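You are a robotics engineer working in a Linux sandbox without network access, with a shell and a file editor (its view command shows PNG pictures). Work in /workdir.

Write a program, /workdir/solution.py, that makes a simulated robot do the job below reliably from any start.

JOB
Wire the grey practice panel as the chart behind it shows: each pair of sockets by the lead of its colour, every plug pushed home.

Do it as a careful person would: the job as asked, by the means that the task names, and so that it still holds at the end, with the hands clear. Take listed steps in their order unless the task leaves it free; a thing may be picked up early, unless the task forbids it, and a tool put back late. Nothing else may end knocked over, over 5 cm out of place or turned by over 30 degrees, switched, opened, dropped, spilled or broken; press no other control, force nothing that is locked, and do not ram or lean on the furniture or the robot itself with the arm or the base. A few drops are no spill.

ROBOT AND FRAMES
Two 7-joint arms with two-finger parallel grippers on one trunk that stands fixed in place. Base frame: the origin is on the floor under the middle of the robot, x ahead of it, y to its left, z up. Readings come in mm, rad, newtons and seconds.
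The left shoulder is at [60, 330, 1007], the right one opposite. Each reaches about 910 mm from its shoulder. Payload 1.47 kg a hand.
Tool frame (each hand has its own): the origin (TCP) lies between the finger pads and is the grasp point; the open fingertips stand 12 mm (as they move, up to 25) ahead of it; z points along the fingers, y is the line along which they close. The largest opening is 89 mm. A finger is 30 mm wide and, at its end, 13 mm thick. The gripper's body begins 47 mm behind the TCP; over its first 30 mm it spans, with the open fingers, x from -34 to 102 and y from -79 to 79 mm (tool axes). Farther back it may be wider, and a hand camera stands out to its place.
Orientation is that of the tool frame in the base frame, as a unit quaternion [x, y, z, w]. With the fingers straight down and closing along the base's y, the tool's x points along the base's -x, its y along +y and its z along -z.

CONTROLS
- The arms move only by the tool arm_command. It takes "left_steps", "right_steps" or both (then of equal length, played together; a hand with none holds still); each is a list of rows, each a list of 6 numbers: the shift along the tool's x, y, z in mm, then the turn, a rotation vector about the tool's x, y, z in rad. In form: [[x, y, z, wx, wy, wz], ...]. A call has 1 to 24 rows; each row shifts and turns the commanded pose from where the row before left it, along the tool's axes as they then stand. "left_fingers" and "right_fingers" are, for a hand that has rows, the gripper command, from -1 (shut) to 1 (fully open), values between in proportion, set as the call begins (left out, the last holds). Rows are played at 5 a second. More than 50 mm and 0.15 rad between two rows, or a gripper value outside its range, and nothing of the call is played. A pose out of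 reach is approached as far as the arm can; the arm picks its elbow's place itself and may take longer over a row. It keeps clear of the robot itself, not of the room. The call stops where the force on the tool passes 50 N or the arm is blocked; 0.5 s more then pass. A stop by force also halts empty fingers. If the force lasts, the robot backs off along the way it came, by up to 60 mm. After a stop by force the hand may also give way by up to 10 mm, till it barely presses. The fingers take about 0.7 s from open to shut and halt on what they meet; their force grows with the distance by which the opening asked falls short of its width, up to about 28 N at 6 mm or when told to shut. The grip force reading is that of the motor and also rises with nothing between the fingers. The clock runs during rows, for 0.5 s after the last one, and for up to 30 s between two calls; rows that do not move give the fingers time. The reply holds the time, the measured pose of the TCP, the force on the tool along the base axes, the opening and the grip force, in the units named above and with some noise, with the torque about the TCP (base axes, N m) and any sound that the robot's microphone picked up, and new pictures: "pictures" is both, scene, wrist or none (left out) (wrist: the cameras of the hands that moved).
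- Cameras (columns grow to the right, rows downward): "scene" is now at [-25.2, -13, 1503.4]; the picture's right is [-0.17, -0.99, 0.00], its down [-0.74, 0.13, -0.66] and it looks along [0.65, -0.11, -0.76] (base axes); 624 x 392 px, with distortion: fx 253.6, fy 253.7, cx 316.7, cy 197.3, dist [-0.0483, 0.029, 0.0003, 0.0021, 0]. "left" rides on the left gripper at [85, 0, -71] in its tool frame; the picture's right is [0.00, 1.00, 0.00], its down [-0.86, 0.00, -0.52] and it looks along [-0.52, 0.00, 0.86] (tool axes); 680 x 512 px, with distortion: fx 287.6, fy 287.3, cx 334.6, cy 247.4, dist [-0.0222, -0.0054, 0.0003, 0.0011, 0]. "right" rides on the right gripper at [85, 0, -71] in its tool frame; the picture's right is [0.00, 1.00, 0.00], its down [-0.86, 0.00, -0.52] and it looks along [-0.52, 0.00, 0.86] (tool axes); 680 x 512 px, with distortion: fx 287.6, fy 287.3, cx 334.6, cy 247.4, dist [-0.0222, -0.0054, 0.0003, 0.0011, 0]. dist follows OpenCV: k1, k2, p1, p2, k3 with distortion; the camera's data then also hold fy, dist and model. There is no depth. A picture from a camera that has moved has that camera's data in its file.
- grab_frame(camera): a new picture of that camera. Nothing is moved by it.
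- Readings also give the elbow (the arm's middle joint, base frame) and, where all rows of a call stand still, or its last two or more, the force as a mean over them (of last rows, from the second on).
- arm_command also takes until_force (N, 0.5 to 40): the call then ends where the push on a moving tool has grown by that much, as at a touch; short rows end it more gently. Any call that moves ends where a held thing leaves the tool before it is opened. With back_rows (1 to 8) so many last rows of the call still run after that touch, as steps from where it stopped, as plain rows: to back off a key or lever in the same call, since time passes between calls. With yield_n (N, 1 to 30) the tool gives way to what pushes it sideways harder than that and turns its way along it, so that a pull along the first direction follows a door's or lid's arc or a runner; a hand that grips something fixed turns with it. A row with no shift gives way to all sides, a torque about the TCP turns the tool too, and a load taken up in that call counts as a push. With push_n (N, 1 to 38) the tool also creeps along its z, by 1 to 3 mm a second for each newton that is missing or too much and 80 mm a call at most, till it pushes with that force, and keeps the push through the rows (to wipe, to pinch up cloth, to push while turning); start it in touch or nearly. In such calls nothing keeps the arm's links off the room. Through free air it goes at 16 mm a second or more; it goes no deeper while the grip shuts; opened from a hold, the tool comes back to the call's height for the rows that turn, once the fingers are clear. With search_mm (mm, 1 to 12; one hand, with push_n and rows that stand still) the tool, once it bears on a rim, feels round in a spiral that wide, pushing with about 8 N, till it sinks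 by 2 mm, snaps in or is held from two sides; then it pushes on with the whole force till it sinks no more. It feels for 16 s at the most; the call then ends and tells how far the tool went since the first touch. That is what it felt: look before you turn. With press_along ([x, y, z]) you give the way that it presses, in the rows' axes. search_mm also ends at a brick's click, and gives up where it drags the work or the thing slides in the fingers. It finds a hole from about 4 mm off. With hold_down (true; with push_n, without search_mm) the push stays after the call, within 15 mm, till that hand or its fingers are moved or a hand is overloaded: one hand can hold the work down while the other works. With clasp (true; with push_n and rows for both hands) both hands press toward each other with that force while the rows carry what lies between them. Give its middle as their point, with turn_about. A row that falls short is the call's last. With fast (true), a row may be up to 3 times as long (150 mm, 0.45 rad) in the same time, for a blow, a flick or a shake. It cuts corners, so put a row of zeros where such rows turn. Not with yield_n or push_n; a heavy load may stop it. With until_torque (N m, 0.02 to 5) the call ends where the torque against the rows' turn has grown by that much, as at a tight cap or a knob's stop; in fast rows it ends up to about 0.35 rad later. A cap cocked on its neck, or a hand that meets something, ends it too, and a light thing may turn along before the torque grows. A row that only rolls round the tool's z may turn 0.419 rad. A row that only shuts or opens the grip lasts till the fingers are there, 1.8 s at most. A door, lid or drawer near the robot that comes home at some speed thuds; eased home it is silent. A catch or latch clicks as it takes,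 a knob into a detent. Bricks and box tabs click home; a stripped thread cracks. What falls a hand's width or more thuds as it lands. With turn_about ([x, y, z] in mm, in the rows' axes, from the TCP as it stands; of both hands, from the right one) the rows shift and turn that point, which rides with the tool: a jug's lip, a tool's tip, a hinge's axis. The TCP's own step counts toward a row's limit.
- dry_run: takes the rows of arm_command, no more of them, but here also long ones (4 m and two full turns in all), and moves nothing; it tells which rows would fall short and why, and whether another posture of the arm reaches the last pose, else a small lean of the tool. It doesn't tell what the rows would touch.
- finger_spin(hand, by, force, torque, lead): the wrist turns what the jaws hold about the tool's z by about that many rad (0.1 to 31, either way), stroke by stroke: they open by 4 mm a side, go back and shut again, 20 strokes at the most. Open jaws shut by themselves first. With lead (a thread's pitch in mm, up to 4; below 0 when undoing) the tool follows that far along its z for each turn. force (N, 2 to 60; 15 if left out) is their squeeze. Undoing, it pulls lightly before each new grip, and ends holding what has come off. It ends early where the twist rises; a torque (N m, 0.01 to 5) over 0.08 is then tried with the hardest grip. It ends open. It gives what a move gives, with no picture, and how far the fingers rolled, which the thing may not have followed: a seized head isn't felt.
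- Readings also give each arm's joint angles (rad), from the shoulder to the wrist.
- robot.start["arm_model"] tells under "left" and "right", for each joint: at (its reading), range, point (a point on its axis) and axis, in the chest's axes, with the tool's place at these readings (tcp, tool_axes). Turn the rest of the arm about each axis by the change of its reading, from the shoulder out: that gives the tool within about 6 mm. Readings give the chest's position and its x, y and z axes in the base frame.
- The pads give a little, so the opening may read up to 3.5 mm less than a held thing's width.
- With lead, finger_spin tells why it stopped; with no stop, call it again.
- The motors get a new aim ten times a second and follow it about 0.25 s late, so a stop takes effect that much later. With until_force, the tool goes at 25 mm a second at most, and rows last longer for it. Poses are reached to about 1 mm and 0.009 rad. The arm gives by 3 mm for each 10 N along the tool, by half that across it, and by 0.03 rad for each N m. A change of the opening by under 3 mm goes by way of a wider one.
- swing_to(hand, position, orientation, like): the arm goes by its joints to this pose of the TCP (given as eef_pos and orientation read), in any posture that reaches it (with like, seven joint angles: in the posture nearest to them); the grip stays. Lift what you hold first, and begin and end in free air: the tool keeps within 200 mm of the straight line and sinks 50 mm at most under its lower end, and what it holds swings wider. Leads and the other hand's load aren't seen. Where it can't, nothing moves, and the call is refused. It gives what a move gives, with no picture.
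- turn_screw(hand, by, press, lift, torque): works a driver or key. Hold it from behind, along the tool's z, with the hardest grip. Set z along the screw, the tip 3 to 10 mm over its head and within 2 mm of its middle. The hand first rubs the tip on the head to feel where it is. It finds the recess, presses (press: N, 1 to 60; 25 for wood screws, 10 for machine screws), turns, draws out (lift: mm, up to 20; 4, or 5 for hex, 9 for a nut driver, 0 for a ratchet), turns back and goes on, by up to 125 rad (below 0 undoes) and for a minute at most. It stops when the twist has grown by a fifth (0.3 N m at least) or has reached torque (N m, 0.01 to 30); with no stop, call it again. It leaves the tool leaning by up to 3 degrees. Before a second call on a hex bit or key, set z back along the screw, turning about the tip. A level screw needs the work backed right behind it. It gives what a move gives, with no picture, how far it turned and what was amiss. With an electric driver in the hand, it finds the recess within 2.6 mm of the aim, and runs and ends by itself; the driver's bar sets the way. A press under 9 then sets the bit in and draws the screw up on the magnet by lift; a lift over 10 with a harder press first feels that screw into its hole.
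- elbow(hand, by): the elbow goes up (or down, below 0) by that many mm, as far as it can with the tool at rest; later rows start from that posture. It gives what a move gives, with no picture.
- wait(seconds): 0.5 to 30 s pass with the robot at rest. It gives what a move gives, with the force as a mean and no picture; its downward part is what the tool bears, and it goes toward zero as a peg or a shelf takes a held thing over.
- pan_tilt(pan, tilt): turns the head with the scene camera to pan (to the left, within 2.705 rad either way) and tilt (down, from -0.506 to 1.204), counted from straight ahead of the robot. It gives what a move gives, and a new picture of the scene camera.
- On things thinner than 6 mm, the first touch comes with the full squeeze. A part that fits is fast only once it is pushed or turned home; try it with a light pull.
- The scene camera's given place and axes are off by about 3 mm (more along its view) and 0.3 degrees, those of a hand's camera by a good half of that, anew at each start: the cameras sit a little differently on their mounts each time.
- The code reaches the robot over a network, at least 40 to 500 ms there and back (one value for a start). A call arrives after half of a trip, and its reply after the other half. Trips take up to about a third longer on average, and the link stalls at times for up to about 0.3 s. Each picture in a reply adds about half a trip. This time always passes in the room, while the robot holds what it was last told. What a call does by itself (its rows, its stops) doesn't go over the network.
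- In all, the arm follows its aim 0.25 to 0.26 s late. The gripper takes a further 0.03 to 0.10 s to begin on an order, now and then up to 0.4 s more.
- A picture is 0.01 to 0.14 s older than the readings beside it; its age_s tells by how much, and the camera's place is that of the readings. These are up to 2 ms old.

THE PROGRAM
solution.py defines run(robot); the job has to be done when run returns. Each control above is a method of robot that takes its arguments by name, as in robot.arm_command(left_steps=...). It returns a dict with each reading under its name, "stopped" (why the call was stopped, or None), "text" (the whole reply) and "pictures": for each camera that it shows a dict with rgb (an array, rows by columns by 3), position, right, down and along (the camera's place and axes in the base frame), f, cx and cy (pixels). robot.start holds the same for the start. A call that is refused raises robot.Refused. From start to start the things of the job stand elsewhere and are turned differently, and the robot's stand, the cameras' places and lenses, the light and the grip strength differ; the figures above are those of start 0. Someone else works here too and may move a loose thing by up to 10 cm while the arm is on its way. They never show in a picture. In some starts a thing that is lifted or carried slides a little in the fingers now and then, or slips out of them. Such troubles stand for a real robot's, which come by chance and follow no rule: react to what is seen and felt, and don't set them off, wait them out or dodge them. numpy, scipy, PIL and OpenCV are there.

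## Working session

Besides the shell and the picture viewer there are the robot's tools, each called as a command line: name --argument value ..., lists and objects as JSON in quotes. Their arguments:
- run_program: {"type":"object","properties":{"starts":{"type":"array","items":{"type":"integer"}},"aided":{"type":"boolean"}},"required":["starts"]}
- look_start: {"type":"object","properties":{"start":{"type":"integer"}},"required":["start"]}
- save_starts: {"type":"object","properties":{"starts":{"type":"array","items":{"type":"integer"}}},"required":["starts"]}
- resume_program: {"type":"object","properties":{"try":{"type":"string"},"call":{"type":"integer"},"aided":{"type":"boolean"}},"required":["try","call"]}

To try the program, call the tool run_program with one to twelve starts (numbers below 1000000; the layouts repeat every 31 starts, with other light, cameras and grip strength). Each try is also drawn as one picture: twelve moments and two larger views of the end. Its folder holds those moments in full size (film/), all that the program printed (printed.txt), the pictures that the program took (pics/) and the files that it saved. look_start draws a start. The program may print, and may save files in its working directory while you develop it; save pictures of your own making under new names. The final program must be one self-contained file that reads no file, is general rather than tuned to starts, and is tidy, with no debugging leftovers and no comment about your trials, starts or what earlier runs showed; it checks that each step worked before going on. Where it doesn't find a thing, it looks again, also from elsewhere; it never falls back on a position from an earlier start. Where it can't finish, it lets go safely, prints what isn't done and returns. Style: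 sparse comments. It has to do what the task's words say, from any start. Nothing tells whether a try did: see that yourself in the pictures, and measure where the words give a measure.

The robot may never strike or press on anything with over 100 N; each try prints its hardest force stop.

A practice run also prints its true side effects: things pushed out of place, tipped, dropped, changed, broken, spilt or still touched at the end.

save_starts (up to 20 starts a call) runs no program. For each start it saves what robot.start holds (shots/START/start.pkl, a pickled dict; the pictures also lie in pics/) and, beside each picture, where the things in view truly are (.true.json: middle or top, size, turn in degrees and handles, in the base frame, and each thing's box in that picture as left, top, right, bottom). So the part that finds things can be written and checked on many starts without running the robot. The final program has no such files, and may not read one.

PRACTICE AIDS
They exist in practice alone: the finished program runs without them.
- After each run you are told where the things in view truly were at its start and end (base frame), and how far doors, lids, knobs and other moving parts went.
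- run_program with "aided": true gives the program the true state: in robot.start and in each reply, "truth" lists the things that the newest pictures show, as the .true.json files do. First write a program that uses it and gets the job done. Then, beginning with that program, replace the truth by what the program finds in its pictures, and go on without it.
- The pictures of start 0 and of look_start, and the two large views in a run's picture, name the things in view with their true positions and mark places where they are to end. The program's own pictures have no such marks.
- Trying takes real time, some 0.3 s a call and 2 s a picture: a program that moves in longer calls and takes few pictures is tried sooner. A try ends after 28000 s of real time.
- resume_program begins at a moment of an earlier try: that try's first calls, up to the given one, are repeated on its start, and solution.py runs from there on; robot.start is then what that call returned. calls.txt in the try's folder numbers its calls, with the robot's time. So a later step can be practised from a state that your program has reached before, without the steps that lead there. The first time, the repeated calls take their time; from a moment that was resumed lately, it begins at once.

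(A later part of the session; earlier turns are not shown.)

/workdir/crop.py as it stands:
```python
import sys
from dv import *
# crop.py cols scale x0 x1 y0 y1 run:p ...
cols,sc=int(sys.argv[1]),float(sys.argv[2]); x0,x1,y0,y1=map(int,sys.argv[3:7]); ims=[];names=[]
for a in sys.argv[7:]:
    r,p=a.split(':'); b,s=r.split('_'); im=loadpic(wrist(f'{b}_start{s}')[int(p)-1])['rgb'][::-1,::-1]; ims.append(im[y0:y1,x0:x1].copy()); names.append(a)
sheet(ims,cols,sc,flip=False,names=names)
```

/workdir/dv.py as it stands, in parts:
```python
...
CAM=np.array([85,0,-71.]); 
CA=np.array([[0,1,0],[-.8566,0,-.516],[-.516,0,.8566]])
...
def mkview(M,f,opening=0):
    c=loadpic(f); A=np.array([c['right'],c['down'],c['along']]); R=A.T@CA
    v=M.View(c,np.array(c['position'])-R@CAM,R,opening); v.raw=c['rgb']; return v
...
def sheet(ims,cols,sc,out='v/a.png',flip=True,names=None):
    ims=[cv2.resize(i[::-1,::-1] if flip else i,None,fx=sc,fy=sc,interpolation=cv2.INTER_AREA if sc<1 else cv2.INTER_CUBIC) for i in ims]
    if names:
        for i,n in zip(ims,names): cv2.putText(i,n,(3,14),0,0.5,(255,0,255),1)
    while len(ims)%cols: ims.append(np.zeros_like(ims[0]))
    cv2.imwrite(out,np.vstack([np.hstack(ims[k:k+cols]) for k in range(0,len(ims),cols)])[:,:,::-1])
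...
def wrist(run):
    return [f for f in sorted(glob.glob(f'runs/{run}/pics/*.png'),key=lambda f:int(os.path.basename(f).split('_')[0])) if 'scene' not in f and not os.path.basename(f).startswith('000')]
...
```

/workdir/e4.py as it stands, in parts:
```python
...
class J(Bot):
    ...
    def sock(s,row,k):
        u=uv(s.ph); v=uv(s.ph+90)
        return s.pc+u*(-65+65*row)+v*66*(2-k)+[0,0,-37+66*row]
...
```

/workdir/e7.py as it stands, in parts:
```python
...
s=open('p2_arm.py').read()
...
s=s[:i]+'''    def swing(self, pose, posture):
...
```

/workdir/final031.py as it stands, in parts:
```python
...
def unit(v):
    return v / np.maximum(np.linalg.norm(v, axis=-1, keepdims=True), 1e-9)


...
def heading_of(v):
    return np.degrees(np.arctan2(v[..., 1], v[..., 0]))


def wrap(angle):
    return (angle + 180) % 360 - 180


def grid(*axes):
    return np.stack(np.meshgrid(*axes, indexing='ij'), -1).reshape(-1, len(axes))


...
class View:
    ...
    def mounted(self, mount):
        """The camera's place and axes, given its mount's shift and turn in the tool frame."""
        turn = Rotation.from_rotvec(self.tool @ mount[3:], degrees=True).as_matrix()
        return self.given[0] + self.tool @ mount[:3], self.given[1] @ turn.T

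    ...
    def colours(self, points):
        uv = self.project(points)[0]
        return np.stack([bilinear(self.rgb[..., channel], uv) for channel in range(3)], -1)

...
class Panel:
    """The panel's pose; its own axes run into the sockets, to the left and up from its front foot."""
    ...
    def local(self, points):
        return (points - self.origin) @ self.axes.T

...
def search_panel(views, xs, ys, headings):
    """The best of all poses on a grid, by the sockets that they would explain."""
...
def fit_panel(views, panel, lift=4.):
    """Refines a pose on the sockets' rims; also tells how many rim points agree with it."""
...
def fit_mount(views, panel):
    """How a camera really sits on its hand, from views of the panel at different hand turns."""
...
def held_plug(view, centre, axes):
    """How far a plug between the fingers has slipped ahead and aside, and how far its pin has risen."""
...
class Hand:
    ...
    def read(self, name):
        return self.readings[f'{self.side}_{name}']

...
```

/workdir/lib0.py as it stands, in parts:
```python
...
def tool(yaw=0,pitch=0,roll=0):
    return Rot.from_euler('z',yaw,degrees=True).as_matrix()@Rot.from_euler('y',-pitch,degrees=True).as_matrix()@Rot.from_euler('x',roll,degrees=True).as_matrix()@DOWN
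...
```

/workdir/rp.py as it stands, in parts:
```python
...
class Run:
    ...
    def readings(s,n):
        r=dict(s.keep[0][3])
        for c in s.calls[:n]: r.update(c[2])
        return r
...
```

View /workdir/v/a.png

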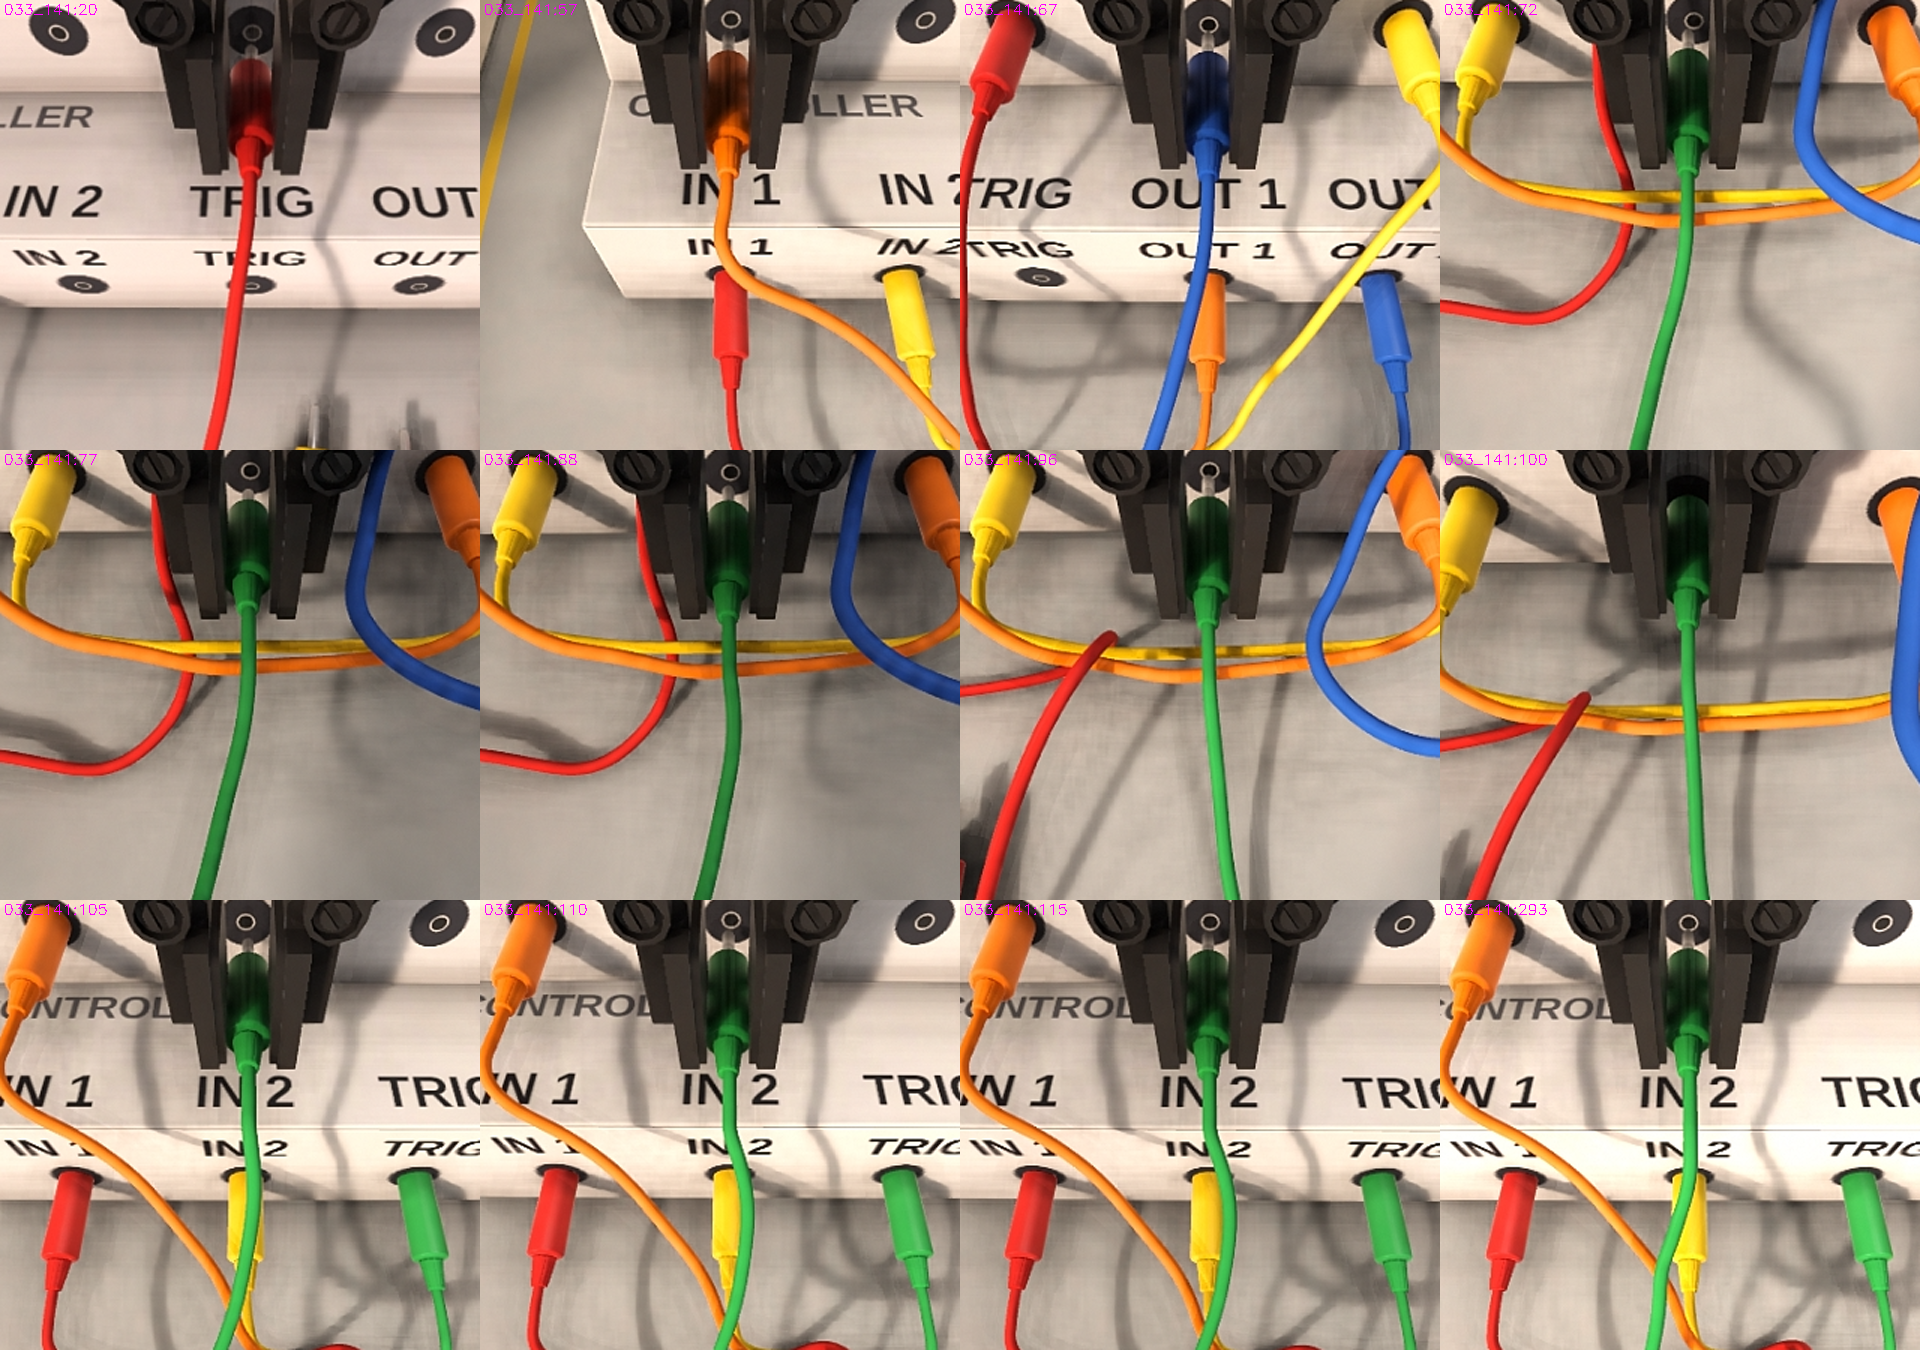

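```bash
cd /workdir && cat > t38.py <<'EOF'
import importlib.util,sys
from dv import *
def load(p):
    sp=importlib.util.spec_from_file_location('S',p); M=importlib.util.module_from_spec(sp); sp.loader.exec_module(M); return M
M=load('final031.py')
fs=wrist('033_start141')
for n in range(1,12): print(n,os.path.basename(fs[n-1]),end=' ')
panel=M.Panel(578,100,740,-5)
v=mkview(M,fs[0]); sc,p=M.search_panel([v],np.arange(440,780,2.5),np.arange(-300,300,2.5),np.arange(-30,31.)); p=M.fit_panel([v],p,lift=.3)[0]
mounts={}
for side,r in(('right',range(1,5)),('left',range(5,9))):
    vs=[mkview(M,fs[i]) for i in r]; mounts[side],panel,mis=M.fit_mount(vs,p); print(side,mounts[side].round(2),mis,panel.origin,panel.heading)
def view(n):
    v=mkview(M,fs[n-1],13); v.origin,v.axes=v.mounted(mounts['left' if 'left' in fs[n-1] else 'right']); return v
ims=[]
for n in (15,20,26,57,62,67,72,77,88,96,100,105,110,115,120,293):
    v=view(n); c=v.tcp+v.tool@[-8.5,0,19.5]
    along, across = np.arange(-46, 36, .25), np.arange(-10, 10.1, .25)
    rgb = v.colours(c + M.grid(-along, across, [0]).reshape(len(along), -1, 3) @ v.tool.T)
    core = np.ix_(np.abs(along + 8) < 8, np.abs(across) < 4)
    tint = rgb - rgb.mean(-1, keepdims=True); own = M.unit(tint[core].mean((0, 1)))
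    strength = tint @ own / (rgb.mean(-1) + 6)
    inside = np.clip(4 * strength / max(np.median(strength[core]), .3) - 1.5, 0, 1)
    off = np.degrees(np.arccos(np.clip(M.unit(tint) @ own, -1, 1)))
    in2=inside*np.clip((15 - off) / 6, along[:, None] < 12, 1)
    def meas(inside):
        w=.25*inside.sum(1); b=np.median(w[core[0]])
        return round(b,1),along[(w < 6) & (along > -8)].min(initial=99),along[(w < b - 3) & (along < -8)].max(initial=-99)
    seen,ag=M.fit_panel([v],panel,lift=20)
    print(n,M.held_plug(v,c,v.tool),'plain',meas(inside),'gated',meas(in2),rgb[core].mean((0,1)).round(),'agree',ag,(seen.origin-panel.origin).round(1))
    ims.append(np.hstack([np.clip(rgb*1.5,0,255),np.repeat(inside[...,None]*255,3,2),np.repeat(in2[...,None]*255,3,2)])[::-1].astype(np.uint8).copy())
sheet(ims,8,1,flip=False)
EOF
python3 t38.py
```

```text
1 005_right.png 2 007_right.png 3 010_right.png 4 013_right.png 5 015_right.png 6 021_left.png 7 023_left.png 8 026_left.png 9 028_left.png 10 031_left.png 11 033_left.png right [ 0.14  0.66  1.65 -0.05 -0.1  -0.35] 0.0811451946654973 [576.29229678 101.76007427 740.        ] -5.190605284588451
left [ 2.12 -0.06 -0.6  -0.14  0.09 -0.29] 0.09085679079640485 [576.56405777 100.81437507 740.        ] -5.166526918389454
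15 (np.float64(0.6000000000000014), np.float64(0.5993453046920567), np.float64(0.0)) plain (np.float64(11.8), np.float64(20.0), np.float64(-20.0)) gated (np.float64(11.8), np.float64(20.0), np.float64(-20.0)) [89. 13. 11.] agree 53 [ 0.5  0.2 -0. ]
20 (np.float64(-0.3999999999999986), np.float64(0.1617944124699207), np.float64(-5.325000000000005)) plain (np.float64(11.6), np.float64(15.25), np.float64(-21.0)) gated (np.float64(11.6), np.float64(15.25), np.float64(-21.0)) [82. 13. 11.] agree 188 [-0.2  0.7  0. ]
26 (np.float64(1.3500000000000014), np.float64(0.4264418431582713), np.float64(0.2249999999999957)) plain (np.float64(12.8), np.float64(21.5), np.float64(-19.25)) gated (np.float64(12.8), np.float64(21.5), np.float64(-19.25)) [115.  89.   5.] agree 54 [ 0.4  0.4 -0. ]
57 (np.float64(0.10000000000000142), np.float64(0.4129398291782875), np.float64(0.0)) plain (np.float64(12.6), np.float64(19.5), np.float64(-20.5)) gated (np.float64(12.6), np.float64(19.5), np.float64(-20.5)) [113.  47.   4.] agree 57 [ 0.5  0.1 -0. ]
62 (np.float64(-0.3999999999999986), np.float64(-1.0855656960345577), np.float64(-0.07500000000000423)) plain (np.float64(11.3), np.float64(18.75), np.float64(-21.0)) gated (np.float64(11.3), np.float64(18.75), np.float64(-21.0)) [15. 30. 69.] agree 30 [-0.1  0.1  0. ]
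67 (np.float64(-0.3999999999999986), np.float64(0.11975496484113834), np.float64(-0.8250000000000042)) plain (np.float64(12.0), np.float64(18.25), np.float64(-21.0)) gated (np.float64(12.0), np.float64(18.25), np.float64(-21.0)) [17. 36. 81.] agree 58 [-0.  -0.1 -0. ]
72 None plain (np.float64(11.5), np.float64(9.5), np.float64(-20.5)) gated (np.float64(11.5), np.float64(9.5), np.float64(-20.5)) [17. 63. 25.] agree 11 [ 0.   0.2 -0. ]
77 None plain (np.float64(12.5), np.float64(6.25), np.float64(-17.25)) gated (np.float64(12.5), np.float64(6.25), np.float64(-17.25)) [17. 64. 25.] agree 11 [ 0.3 -0.1  0. ]
88 None plain (np.float64(12.1), np.float64(7.75), np.float64(-19.5)) gated (np.float64(12.1), np.float64(7.75), np.float64(-19.5)) [14. 49. 20.] agree 8 [ 0.3 -0.2  0. ]
96 None plain (np.float64(12.0), np.float64(7.25), np.float64(-20.25)) gated (np.float64(12.0), np.float64(7.25), np.float64(-20.25)) [16. 62. 24.] agree 7 [0.1 0.1 0. ]
100 (np.float64(0.10000000000000142), np.float64(-0.5376372381962526), np.float64(2.474999999999996)) plain (np.float64(11.5), np.float64(21.75), np.float64(-20.5)) gated (np.float64(11.5), np.float64(21.75), np.float64(-20.5)) [15. 62. 24.] agree 15 [ 0.7 -0.3  0. ]
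105 None plain (np.float64(11.5), np.float64(4.5), np.float64(-20.0)) gated (np.float64(11.5), np.float64(4.5), np.float64(-20.0)) [23. 79. 33.] agree 39 [ 0.5 -0.3  0. ]
110 None plain (np.float64(11.2), np.float64(8.25), np.float64(-20.5)) gated (np.float64(11.2), np.float64(8.25), np.float64(-20.5)) [18. 65. 26.] agree 35 [ 0.2 -0.2  0. ]
115 None plain (np.float64(10.9), np.float64(7.25), np.float64(-21.0)) gated (np.float64(10.9), np.float64(7.25), np.float64(-21.0)) [17. 62. 25.] agree 38 [ 0.4 -0.1 -0. ]
120 None plain (np.float64(11.1), np.float64(8.0), np.float64(-21.25)) gated (np.float64(11.1), np.float64(8.0), np.float64(-21.25)) [17. 63. 25.] agree 37 [ 0.2  0.  -0. ]
293 None plain (np.float64(11.5), np.float64(7.75), np.float64(-20.0)) gated (np.float64(11.5), np.float64(7.75), np.float64(-20.0)) [20. 70. 29.] agree 37 [ 0.5 -0.   0. ]
```

View /workdir/v/a.png

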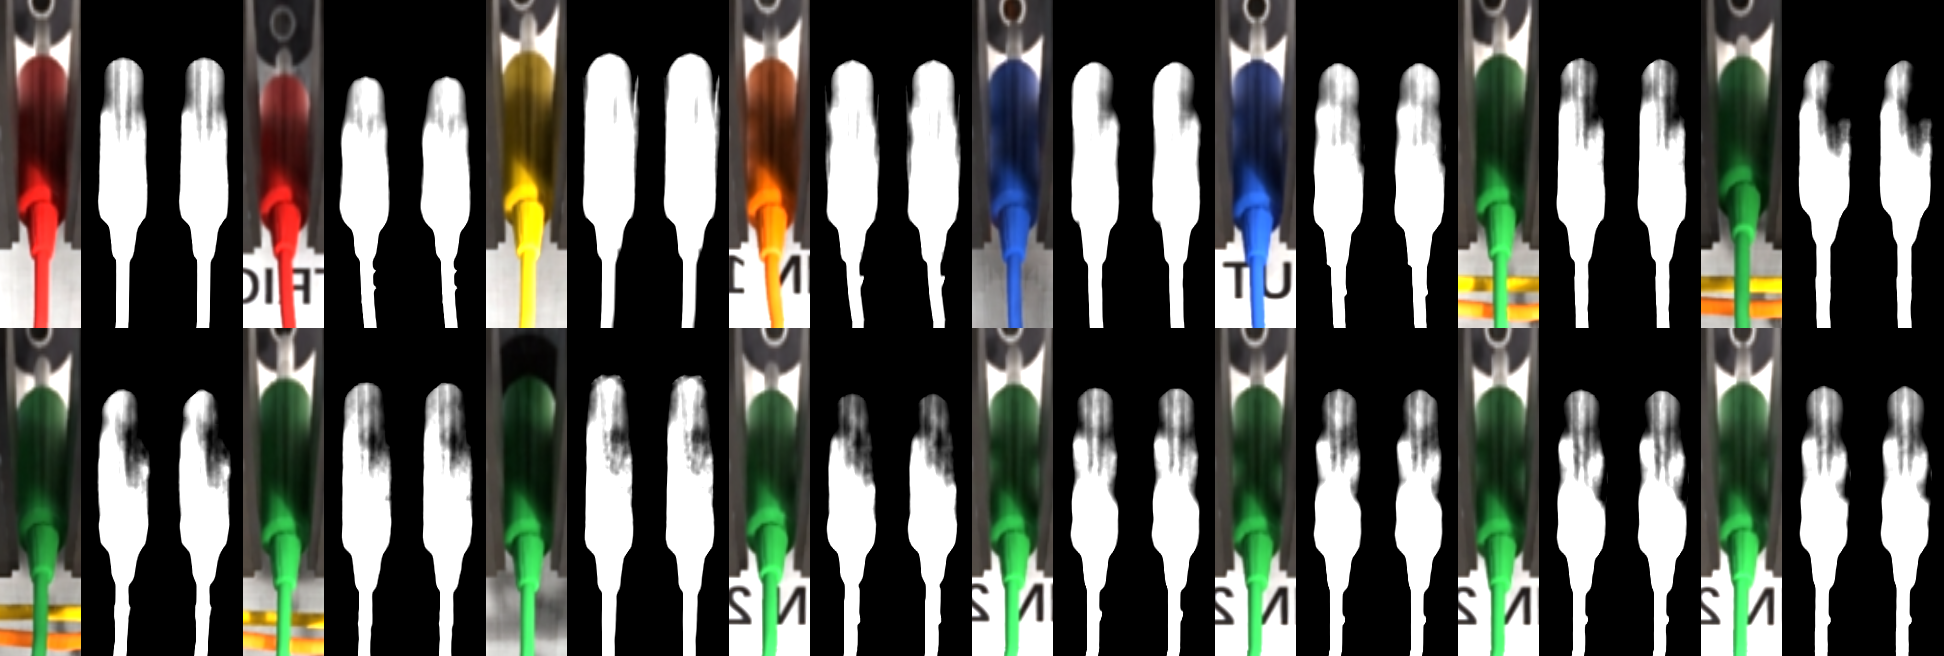

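```bash
cd /workdir && cat holds.py | head -50; echo ------; cat h9.py; echo ------; cat h8.py | head -50; grep -n "held_plug" -r p*.py devlib.py; ls runs | cut -c1-3 | uniq -c; nproc; free -g | head -2
```

```text
# dataset of hold views with truth
from rp import *
import re,sys,pickle
out=[]
for run in sys.argv[2:]:
  for d in sorted(glob.glob(f'runs/{run}_*')):
    r=Run(d[5:]); L=open(d+'/notes.txt').read().split('\n'); c=r.calls
    for i,l in enumerate(L):
        if 'MOVE' in l: w=l.split('MOVE')[1].split(); col=w[0]; sock=(int(w[1][1]),int(w[2][0])); side=w[3]
        if '  side' in l: reach=float(l.split('reach')[1])
        if '  hold' in l:
            n=int(l[1:].split()[0]); p=int(l.split(']')[0].split('p')[1]); rd=r.readings(n); tcp=np.array(rd[side+'_eef_pos']); R=M.Rotation.from_quat(rd[side+'_orientation']).as_matrix()
            rec=[s for s in r.scenes if s[2]<p][-1][3]
            T=[t for t in c[n-1][2].get('truth') or [] if t['name']==col+' plug']
            if not T: continue
            t=min(T,key=lambda t:np.linalg.norm(np.array(t['centre'])-tcp))
            if np.linalg.norm(np.array(t['centre'])-tcp)>60: continue
            pic=loadpic(r.pics[p-1])
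            m=[m for m in L[i+1:] if '  push' in m or 'SURVEY' in m][0]
            short=float(m.split()[4]) if 'push' in m else None
            out.append(dict(run=d[5:],p=p,k=M.COLOURS.index(col),sock=sock,side=side,reach=reach,tcp=tcp,R=R,w=rd[side+'_grip_width'],mount=rec['mounts'][side],panel=rec['panel'],t=t,pic=pic,short=short))
pickle.dump(out,open(sys.argv[1],'wb')); print(len(out))
------
from rp import *
np.set_printoptions(precision=1,suppress=True,linewidth=200)
fs=wrist('026_start101')
vs=[mkview(M,fs[p-1],0) for p in (2,3,4,5)]
sc,panel=M.search_panel([mkview(M,fs[0],0)],np.arange(440,780,2.5),np.arange(-300,300,2.5),np.arange(-30,31.))
panel=M.fit_panel([mkview(M,fs[0],0)],panel,lift=.3)[0]
mount,panel,mis=M.fit_mount(vs,panel); print(mount,mis)
vs=[mkview(M,fs[p-1],0) for p in (35,36,37)]
for v in vs: v.origin,v.axes=v.mounted(mount)
pts,_=M.trace_lead(vs,panel,2,lambda p:panel.local(p)[...,2]<150)
q=panel.local(pts)
for y in range(70,-140,-11): 
    s=q[np.abs(q[:,1]-y)<3]
    if len(s): print(y,np.median(s,0),len(s))
------
from dv import *
import importlib.util,sys
def load(f):
    sp=importlib.util.spec_from_file_location('O',f); m=importlib.util.module_from_spec(sp); sp.loader.exec_module(m); return m
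O=load('final026.py')
from rp import M
np.set_printoptions(precision=1,suppress=True,linewidth=200)
n=0
for s in range(100,112):
  fs=wrist(f'026_start{s}')
  for p,f in enumerate(fs,1):
    j=json.load(open(f[:-4]+'.json')); z=j['position'][2]
    if not (850<z<880 or 915<z<945 and abs(j['right'][0])<.5): continue
    v=mkview(M,f,12.5); c=v.tcp+v.tool@[-8.5,0,19.5]
    o=O.held_plug(v,c,v.tool); w=M.held_plug(v,c,v.tool)
    if o is None and w is None:
        if z<880: print(s,p,'both None')
        continue
    n+=1
    if o is None or w is None or np.abs(np.subtract(o,w)).max()>.7: print(s,p,round(z),o and np.array(o),w and np.array(w))
print(n)
p1_vis.py:477:def held_plug(view, centre, axes):
p4_job.py:363:        hold = held_plug(view, hand.pose.point + hand.axes @ [-BACK, 0, reach], hand.axes)
      1 002
      1 004
      1 005
      1 006
      1 007
     12 008
      2 009
      4 010
      2 011
     12 012
     12 013
     12 014
      3 015
     12 016
      1 017
      2 018
     12 019
     12 020
      6 021
      1 022
     12 023
     12 024
     12 025
     12 026
      3 027
      8 028
      2 029
      4 030
     12 031
     10 032
      9 033
2
               total        used        free      shared  buff/cache   available
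Mem:               3           0           3           0           0           3
```

```bash
cd /workdir && sed -n '/def line_up/,/def take_seated/p' p4_job.py; cat build.py; cat ed.py
```

```text
    def line_up(self, socket, reach):
        """The hand's pose with the held plug home; None if the plug sits badly or the panel has moved."""
        hand, panel = self.hand, self.panel
        hand.play(np.zeros((1, 6)))
        view = hand.look()
        hold = held_plug(view, hand.pose.point + hand.axes @ [-BACK, 0, reach], hand.axes)
        seen, agreeing = fit_panel([view], panel, lift=20)
        moved = (seen.socket(socket) - panel.socket(socket)) * [1, 1, 0] * (agreeing > 15)
        dev.note('  hold', hold and np.array(hold), 'rims', agreeing, panel.axes @ moved)  #D
        if hold is None or np.linalg.norm(moved) > (6 if agreeing > 25 else 9):
            return None
        slip, aside, rise = hold
        pitch = np.clip(-rise, -6 * (hand.distance(hand.pose.point) < 660), 6) * (abs(rise) > 3)
        pin = tool_axes(panel.heading, pitch) @ [-BACK - slip - PIN, aside * (agreeing > 15), reach - rise]
        return Pose(panel.socket(socket) + moved + [PIN - HOME, 0, AIM] @ panel.axes - pin, panel.heading, pitch)

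    def short_of(self, home):
        return float((home.point - self.hand.pose.point) @ self.panel.axes[0])

    def push(self, socket, line, home, force):
        """Pushes along a line into a socket; tells whether the plug was heard to snap home."""
        hand, ahead = self.hand, self.panel.axes[0]
        goal = line.shifted(ahead * ((home.point - line.point) @ ahead + 12))
        reply = hand.play(hand.rows([goal], 2, 6.5), until_force=force)
        dev.moved(hand, goal, reply, force)  #D
        dev.note('  push', self.short_of(home), self.panel.axes @ (hand.pose.point - line.point))  #D
        if 'snap' in reply['text'] and self.short_of(home) < 8:
            self.heard.add(socket)
            self.snapped.add(socket)
        return socket in self.snapped

    def find_hole(self, socket, reach):
        """Tries the pin at its socket's middle, then round it; tells whether it went in."""
        hand = self.hand
        for left, up in HOPS[socket[0]]:
            home = self.line_up(socket, reach)
            if home is None:
                break
            line = start = home.shifted([-23, left, up] @ self.panel.axes)
            hand.settle(line, until_force=PULL)
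            if hand.off(line) > 5:
                continue
            for force in PUSHES:
                if self.push(socket, line, home, force):
                    return True
                if self.short_of(home) > 12 or not (home := self.line_up(socket, reach)) or self.short_of(home) > 9.5:
                    break
                if force == PUSHES[-1]:
                    self.stuck.append(socket)
                    hand.move(start, step=5, rest=0)
                    return False

                # The plug has jammed askew; let go, it straightens in its socket.
                hand.grip(OPEN - 3)
                if hand.grip(SHUT) < 11:
                    return False
                line = hand.pose
            hand.move(start, step=5, rest=0)
        return False

    def take_seated(self, socket):
import sys,re
parts=['p1_vis.py','p2_arm.py']+[a for a in sys.argv[1:] if a.endswith('.py')]
if len(parts)==2: parts+=['p3_plan.py','p4_job.py']
s=''.join(open(p).read() for p in parts)
if 'final' in sys.argv: s=''.join(l for l in s.splitlines(True) if not l.rstrip().endswith('#D'))
else: s+=open('devlib.py').read()
open('solution.py','w').write(s)
compile(s,'solution.py','exec'); print(len(s.splitlines()),'lines')
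def sub(f,a,b):
    s=open(f).read(); assert s.count(a)==1,(f,a,s.count(a)); open(f,'w').write(s.replace(a,b))
def between(f,a,b,new):
    s=open(f).read(); assert s.count(a)==1,(f,a,s.count(a)); i=s.index(a); j=s.index(b,i); open(f,'w').write(s[:i]+new+s[j:])
```

```bash
cd /workdir && cat > hp.py <<'EOF'
# rectified patches of held plugs from all runs
from rp import *
import pickle
along, across = np.arange(-46, 36, .25), np.arange(-10, 10.1, .25)
G=M.grid(-along, across, [0]).reshape(len(along), -1, 3)
def patch(v,reach): return np.clip(v.colours(v.tcp+v.tool@[-8.5,0,reach]+G@v.tool.T),0,400).astype(np.float16)
out=[]
for run in ('019','020','023','024','025','027','028','029','030'):
  for d in sorted(glob.glob(f'runs/{run}_*')):
    try: r=Run(d[5:]); L=open(d+'/notes.txt').read().split('\n'); c=r.calls
    except Exception as e: print(d,e); continue
    for i,l in enumerate(L):
      try:
        if 'MOVE' in l: w=l.split('MOVE')[1].split(); col=w[0]; sock=(int(w[1][1]),int(w[2][0])); side=w[3]
        if '  side' in l: reach=float(l.split('reach')[1])
        if '  hold' in l:
            n=int(l[1:].split()[0]); p=int(l.split(']')[0].split('p')[1]); rd=r.readings(n); tcp=np.array(rd[side+'_eef_pos']); R=M.Rotation.from_quat(rd[side+'_orientation']).as_matrix()
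            rec=[s for s in r.scenes if s[2]<p][-1][3]
            T=[t for t in c[n-1][2].get('truth') or [] if t['name']==col+' plug']
            t=min(T,key=lambda t:np.linalg.norm(np.array(t['centre'])-tcp)) if T else None
            loc=R.T@(np.array(t['centre'])-tcp)-[-8.5,0,reach] if t else None
            m=[m for m in L[i+1:] if '  push' in m or 'SURVEY' in m][0]
            short=float(m.split()[4]) if 'push' in m else None
            out.append(dict(name=f'{d[5:8]}_{d[14:]}:{p}',k=col,row=sock[0],loc=loc,short=short,rgb=patch(r.view(p,rec),reach)))
      except Exception as e: print(d,i,e)
print(len(out))
for run in ('026','031','032','033'):
  for d in sorted(glob.glob(f'runs/{run}_*')):
    fs=wrist(d[5:])
    v=mkview(M,fs[0]); sc,p=M.search_panel([v],np.arange(440,780,2.5),np.arange(-300,300,2.5),np.arange(-30,31.)); p=M.fit_panel([v],p,lift=.3)[0]
    mounts={}
    for r in (range(1,5),range(5,9)):
        mounts['left' if 'left' in fs[r[0]] else 'right'],panel,mis=M.fit_mount([mkview(M,fs[i]) for i in r],p)
    for n,f in enumerate(fs,1):
        c=json.load(open(f[:-4]+'.json')); A=np.array([c['right'],c['down'],c['along']]); R=A.T@CA; t=np.array(c['position'])-R@CAM; q=panel.local(t)
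        row=int(q[2]>80)
        if n>10 and abs(q[2]-49.5-66*row)<9 and -52<q[0]-65*row<-15 and abs(M.wrap(M.heading_of(R[:,1])-90-panel.heading))<4 and abs((q[1]+33)%66-33)<6:
            v=mkview(M,f,13); v.origin,v.axes=v.mounted(mounts['left' if 'left' in f else 'right'])
            out.append(dict(name=f'{d[5:8]}_{d[14:]}:{n}',k=None,row=row,loc=None,short=None,rgb=patch(v,19.5)))
pickle.dump(out,open('/tmp/hp.pkl','wb')); print(len(out))
EOF
time python3 hp.py 2>&1 | tail -20
```

```text
runs/024_start76 314 list index out of range
runs/024_start76 354 list index out of range
runs/024_start76 385 list index out of range
runs/024_start76 420 list index out of range
runs/024_start76 454 list index out of range
runs/024_start77 49 list index out of range
runs/024_start77 81 list index out of range
runs/024_start77 118 list index out of range
runs/024_start77 148 list index out of range
runs/024_start77 184 list index out of range
runs/024_start77 189 list index out of range
runs/024_start77 217 list index out of range
runs/024_start77 250 list index out of range
runs/024_start77 281 list index out of range
runs/024_start77 319 list index out of range
runs/024_start77 324 list index out of range
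runs/024_start77 330 list index out of range
runs/024_start77 359 list index out of range
307
976
real	4m43.323s
user	4m26.683s
sys	0m16.101s
```

```bash
cd /workdir && cat > hq.py <<'EOF'
import pickle,numpy as np,cv2,sys
from dv import sheet
D=pickle.load(open('/tmp/hp.pkl','rb'))
along, across = np.arange(-46, 36, .25), np.arange(-10, 10.1, .25)
def unit(v): return v / np.maximum(np.linalg.norm(v, axis=-1, keepdims=True), 1e-9)
def meas(rgb,new,lo=.45,span=(6,4)):
    rgb=rgb.astype(np.float32)
    core = np.ix_(np.abs(along + 8) < 8, np.abs(across) < 4)
    tint = rgb - rgb.mean(-1, keepdims=True); own = unit(tint[core].mean((0, 1)))
    strength = tint @ own / (rgb.mean(-1) + 6)
    full=max(np.median(strength[core]), .3)
    level=full
    if new:
        shaded=np.median(strength[np.ix_(np.abs(along-span[0])<span[1],np.abs(across)<4)])
        level=np.interp(along,[-8,2],[full,np.clip(shaded,lo*full,full)])[:,None]
    inside = np.clip(4 * strength / level - 1.5, 0, 1)
    off = np.degrees(np.arccos(np.clip(unit(tint) @ own, -1, 1)))
    inside*=np.clip((15 - off) / 6, along[:, None] < 12, 1)
    w=.25*inside.sum(1); b=np.median(w[core[0]])
    front=along[(w < 6) & (along > -8)].min(initial=99); rear=along[(w < b - 3) & (along < -8)].max(initial=-99)
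    nose=inside[np.abs(along-front+8)<4].sum(0)
    ok=10<b<17 and -5.5<rear+20.6<8 and abs(front-rear-40.2)<=7
    neck=w[(along>-8)&(along<front-5)].min(initial=99)
    return dict(b=b,front=front,rear=rear,len=front-rear,aside=nose@across/max(nose.sum(),1e-6),ok=ok,inside=inside,neck=neck,own=own)
def colour(own):
    h=cv2.cvtColor((own-own.min()).astype(np.float32).reshape(1,1,3),cv2.COLOR_RGB2HSV)[0,0,0]
    return 'red' if h<11 or h>330 else 'orange' if h<40 else 'yellow' if h<80 else 'green' if h<170 else 'blue'
def show(idx,out='v/a.png',cols=8):
    ims=[np.hstack([np.clip(D[i]['rgb'].astype(np.float32)*1.5,0,255)]+[np.repeat(R[i]['inside'][...,None]*255,3,2) for R in (O,N)])[::-1].astype(np.uint8).copy() for i in idx]
    sheet(ims,cols,1,out,flip=False,names=[D[i]['name']+' %.1f>%.1f'%(O[i]['len'],N[i]['len']) for i in idx])
O=[meas(d['rgb'],0) for d in D]; N=[meas(d['rgb'],1) for d in D]
if __name__=='__main__':
    col=np.array([colour(o['own']) for o in O])
    for c in ('red','orange','yellow','green','blue'):
        for nm,R in (('old',O),('new',N)):
            s=[r for r,k in zip(R,col) if k==c]; L=np.array([r['len'] for r in s if r['ok']]); A=np.array([r['aside'] for r in s if r['ok']])
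            print(c,nm,len(s),'ok',len(L),'len q10/50/90',np.quantile(L,[.1,.5,.9]).round(1),'aside',np.quantile(A,[.05,.5,.95]).round(2),'neck',np.quantile([r['neck'] for r in s if r['ok']],[0,.02,.1]).round(1))
    diff=[i for i in range(len(D)) if (O[i]['ok']!=N[i]['ok'] or N[i]['ok'] and abs(O[i]['len']-N[i]['len'])>1.4) and '_141' not in D[i]['name']]
    print(len(diff),[D[i]['name'] for i in range(len(D)) if not N[i]['ok']])
    show(diff[:32])
EOF
python3 hq.py
```

```text
red old 174 ok 169 len q10/50/90 [39.5 40.2 42.2] aside [-0.97  0.18  1.03] neck [ 6.2  9.8 11.1]
red new 174 ok 169 len q10/50/90 [39.5 40.5 42.5] aside [-0.94  0.19  1.04] neck [10.6 11.4 11.8]
orange old 313 ok 313 len q10/50/90 [39.2 40.5 42.2] aside [-0.55  0.01  0.95] neck [ 9.3 11.7 12.4]
orange new 313 ok 313 len q10/50/90 [39.5 40.8 42.2] aside [-0.56  0.03  0.98] neck [11.9 12.3 12.6]
yellow old 158 ok 158 len q10/50/90 [39.2 40.2 41.1] aside [-1.17  0.21  1.52] neck [10.9 11.5 12.1]
yellow new 158 ok 158 len q10/50/90 [39.5 40.2 41.2] aside [-1.06  0.21  1.5 ] neck [11.4 12.  12.6]
green old 186 ok 154 len q10/50/90 [39.5 40.2 41.2] aside [-0.92  0.25  1.22] neck [6.3 6.7 9.9]
green new 186 ok 186 len q10/50/90 [39.5 40.4 41.2] aside [-0.68  0.33  1.14] neck [ 8.7  9.6 10.2]
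blue old 145 ok 144 len q10/50/90 [39.5 40.2 41.2] aside [-1.48  0.22  1.34] neck [ 6.6 10.4 11.2]
blue new 145 ok 144 len q10/50/90 [39.5 40.2 41.2] aside [-1.42  0.23  1.37] neck [10.7 11.3 11.8]
2 ['028_58:57', '026_106:31', '026_106:32', '026_106:33', '026_106:34', '026_106:35']
```

View /workdir/v/a.png

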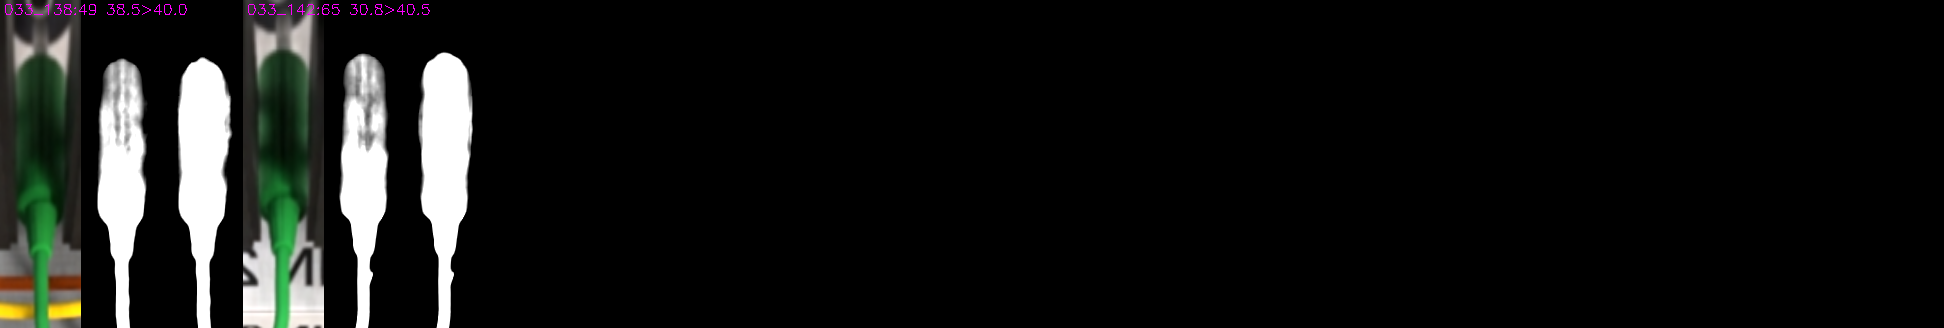

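```bash
cd /workdir && cat > t39.py <<'EOF'
from hq import *
import collections
idx=[i for i in range(len(D)) if not N[i]['ok']]+[i for i,d in enumerate(D) if d['name'] in('033_141:20','033_141:77','033_141:100','033_141:105')]
for i in idx: print(D[i]['name'],{k:round(float(v),1) for k,v in N[i].items() if k in('b','front','rear')})
show(idx,'v/b.png',cols=5)
C=collections.defaultdict(list)
for d,n in zip(D,N):
    if d['k'] is None: C[d['name'].split(':')[0]].append(colour(n['own'])[0]+str(d['row'])+':'+d['name'].split(':')[1])
for k,v in C.items():
    if k[:3]!='026': print(k,len(v),' '.join(v) if len(v)>13 and '141' not in k else '')
EOF
python3 t39.py
```

```text
028_58:57 {'b': 12.6, 'front': 32.2, 'rear': -15.2}
026_106:31 {'b': 12.1, 'front': 15.2, 'rear': -26.5}
026_106:32 {'b': 11.8, 'front': 15.8, 'rear': -26.5}
026_106:33 {'b': 11.9, 'front': 14.2, 'rear': -27.0}
026_106:34 {'b': 12.1, 'front': 14.8, 'rear': -27.0}
026_106:35 {'b': 12.3, 'front': 14.0, 'rear': -27.0}
033_141:20 {'b': 11.9, 'front': 16.2, 'rear': -21.0}
033_141:77 {'b': 12.7, 'front': 18.8, 'rear': -17.0}
033_141:100 {'b': 11.8, 'front': 23.8, 'rear': -20.5}
033_141:105 {'b': 11.9, 'front': 18.0, 'rear': -19.8}
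031_112 14 o0:15 y1:20 r0:45 r1:54 r1:55 g0:60 g0:61 g0:62 g0:63 g1:69 b0:74 b1:79 o0:87 o1:92
031_113 10 
031_114 11 
031_115 14 r0:15 r1:20 y0:28 y1:33 o0:38 o1:43 b0:48 b1:53 g0:58 g1:63 g1:64 g1:65 g1:66 g1:67
031_116 10 
031_117 10 
031_118 10 
031_119 12 
031_120 10 
031_121 10 
031_122 13 
031_123 10 
032_124 13 
032_125 12 
032_126 10 
032_127 10 
032_128 10 
032_129 12 
032_130 10 
032_131 10 
032_132 24 y0:15 y1:24 r0:29 r1:34 o0:39 o0:40 o0:41 o0:42 b0:47 b1:56 o0:61 o0:62 o0:63 o0:64 o0:69 o0:70 o0:71 o0:72 o0:80 o0:81 o1:86 g0:91 g1:96 y1:101
032_133 10 
033_134 10 
033_135 12 
033_136 10 
033_137 20 y0:15 y1:20 r0:25 r0:26 r1:31 r1:32 r1:33 r1:34 r1:35 r1:36 r1:37 r1:38 r1:39 r1:44 o0:49 o1:54 g0:59 g1:64 b0:69 b1:74
033_138 10 
033_139 10 
033_140 10 
033_141 45 
033_142 11 
```

View /workdir/v/b.png

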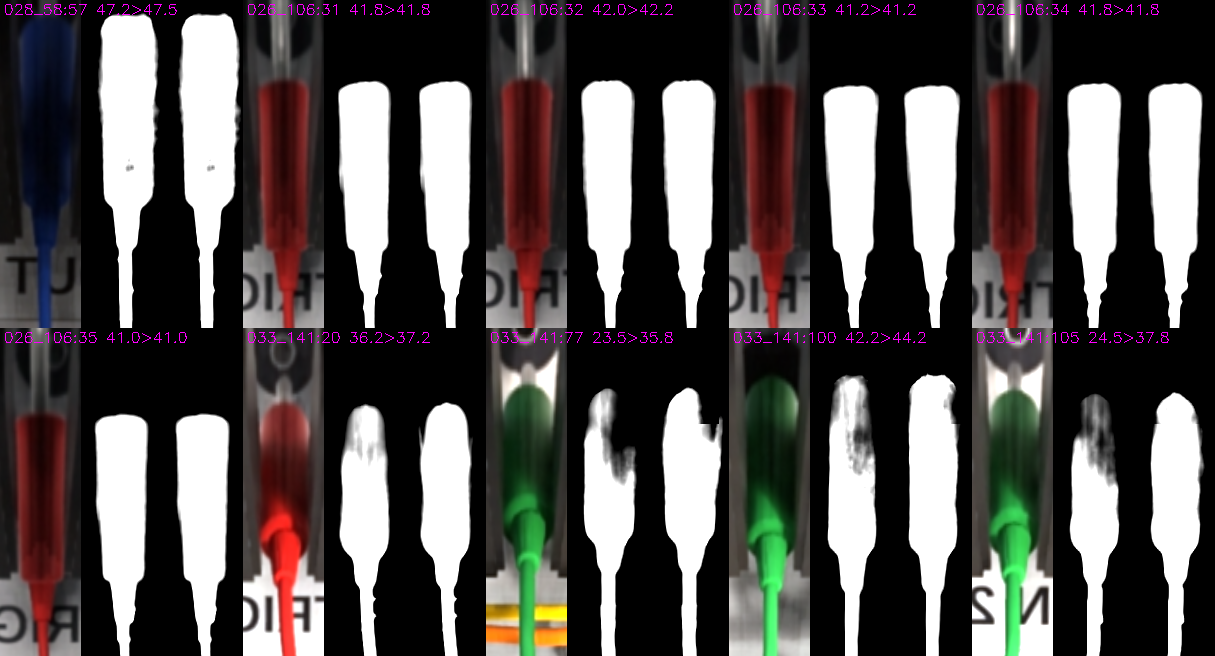

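```bash
cd /workdir && python3 crop.py 6 1.4 230 450 110 340 033_137:31 033_137:32 033_137:33 033_137:36 033_137:39 033_137:44 031_115:63 031_115:64 031_115:65 031_115:66 031_115:67 031_112:54 032_132:39 032_132:42 032_132:61 032_132:69 032_132:72 032_132:80 031_112:60 031_112:61 031_112:62 031_112:63 032_124:15 033_142:65; python3 - <<'EOF'
from hq import *
for d,n in zip(D,N):
    r,p=d['name'].split(':')
    if (r=='033_137' and 31<=int(p)<=44) or (r=='031_115' and int(p)>62) or (r=='031_112' and 60<=int(p)<=63): print(d['name'],{k:round(float(v),1) for k,v in n.items() if k in('b','len','rear','aside')})
EOF
```

```text
031_112:60 {'b': 12.7, 'rear': -21.2, 'len': 33.2, 'aside': 1.0}
031_112:61 {'b': 12.1, 'rear': -21.5, 'len': 33.5, 'aside': 0.7}
031_112:62 {'b': 12.1, 'rear': -21.5, 'len': 41.2, 'aside': 0.6}
031_112:63 {'b': 12.2, 'rear': -21.8, 'len': 33.8, 'aside': 0.5}
031_115:63 {'b': 11.5, 'rear': -20.8, 'len': 40.5, 'aside': -0.1}
031_115:64 {'b': 11.7, 'rear': -20.5, 'len': 40.2, 'aside': -0.1}
031_115:65 {'b': 11.4, 'rear': -20.8, 'len': 40.5, 'aside': -0.2}
031_115:66 {'b': 11.6, 'rear': -20.5, 'len': 41.0, 'aside': -0.2}
031_115:67 {'b': 11.7, 'rear': -20.5, 'len': 40.5, 'aside': -0.2}
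033_137:31 {'b': 12.7, 'rear': -20.2, 'len': 43.2, 'aside': 0.8}
033_137:32 {'b': 12.0, 'rear': -20.8, 'len': 44.5, 'aside': 0.7}
033_137:33 {'b': 12.4, 'rear': -20.2, 'len': 42.0, 'aside': 0.6}
033_137:34 {'b': 12.0, 'rear': -20.8, 'len': 43.8, 'aside': 0.7}
033_137:35 {'b': 12.6, 'rear': -20.5, 'len': 44.0, 'aside': 0.8}
033_137:36 {'b': 12.2, 'rear': -20.8, 'len': 45.2, 'aside': 0.8}
033_137:37 {'b': 12.4, 'rear': -20.5, 'len': 44.0, 'aside': 0.7}
033_137:38 {'b': 12.1, 'rear': -21.0, 'len': 45.2, 'aside': 0.9}
033_137:39 {'b': 12.5, 'rear': -20.5, 'len': 43.5, 'aside': 0.8}
033_137:44 {'b': 12.6, 'rear': -21.2, 'len': 39.8, 'aside': 0.7}
```

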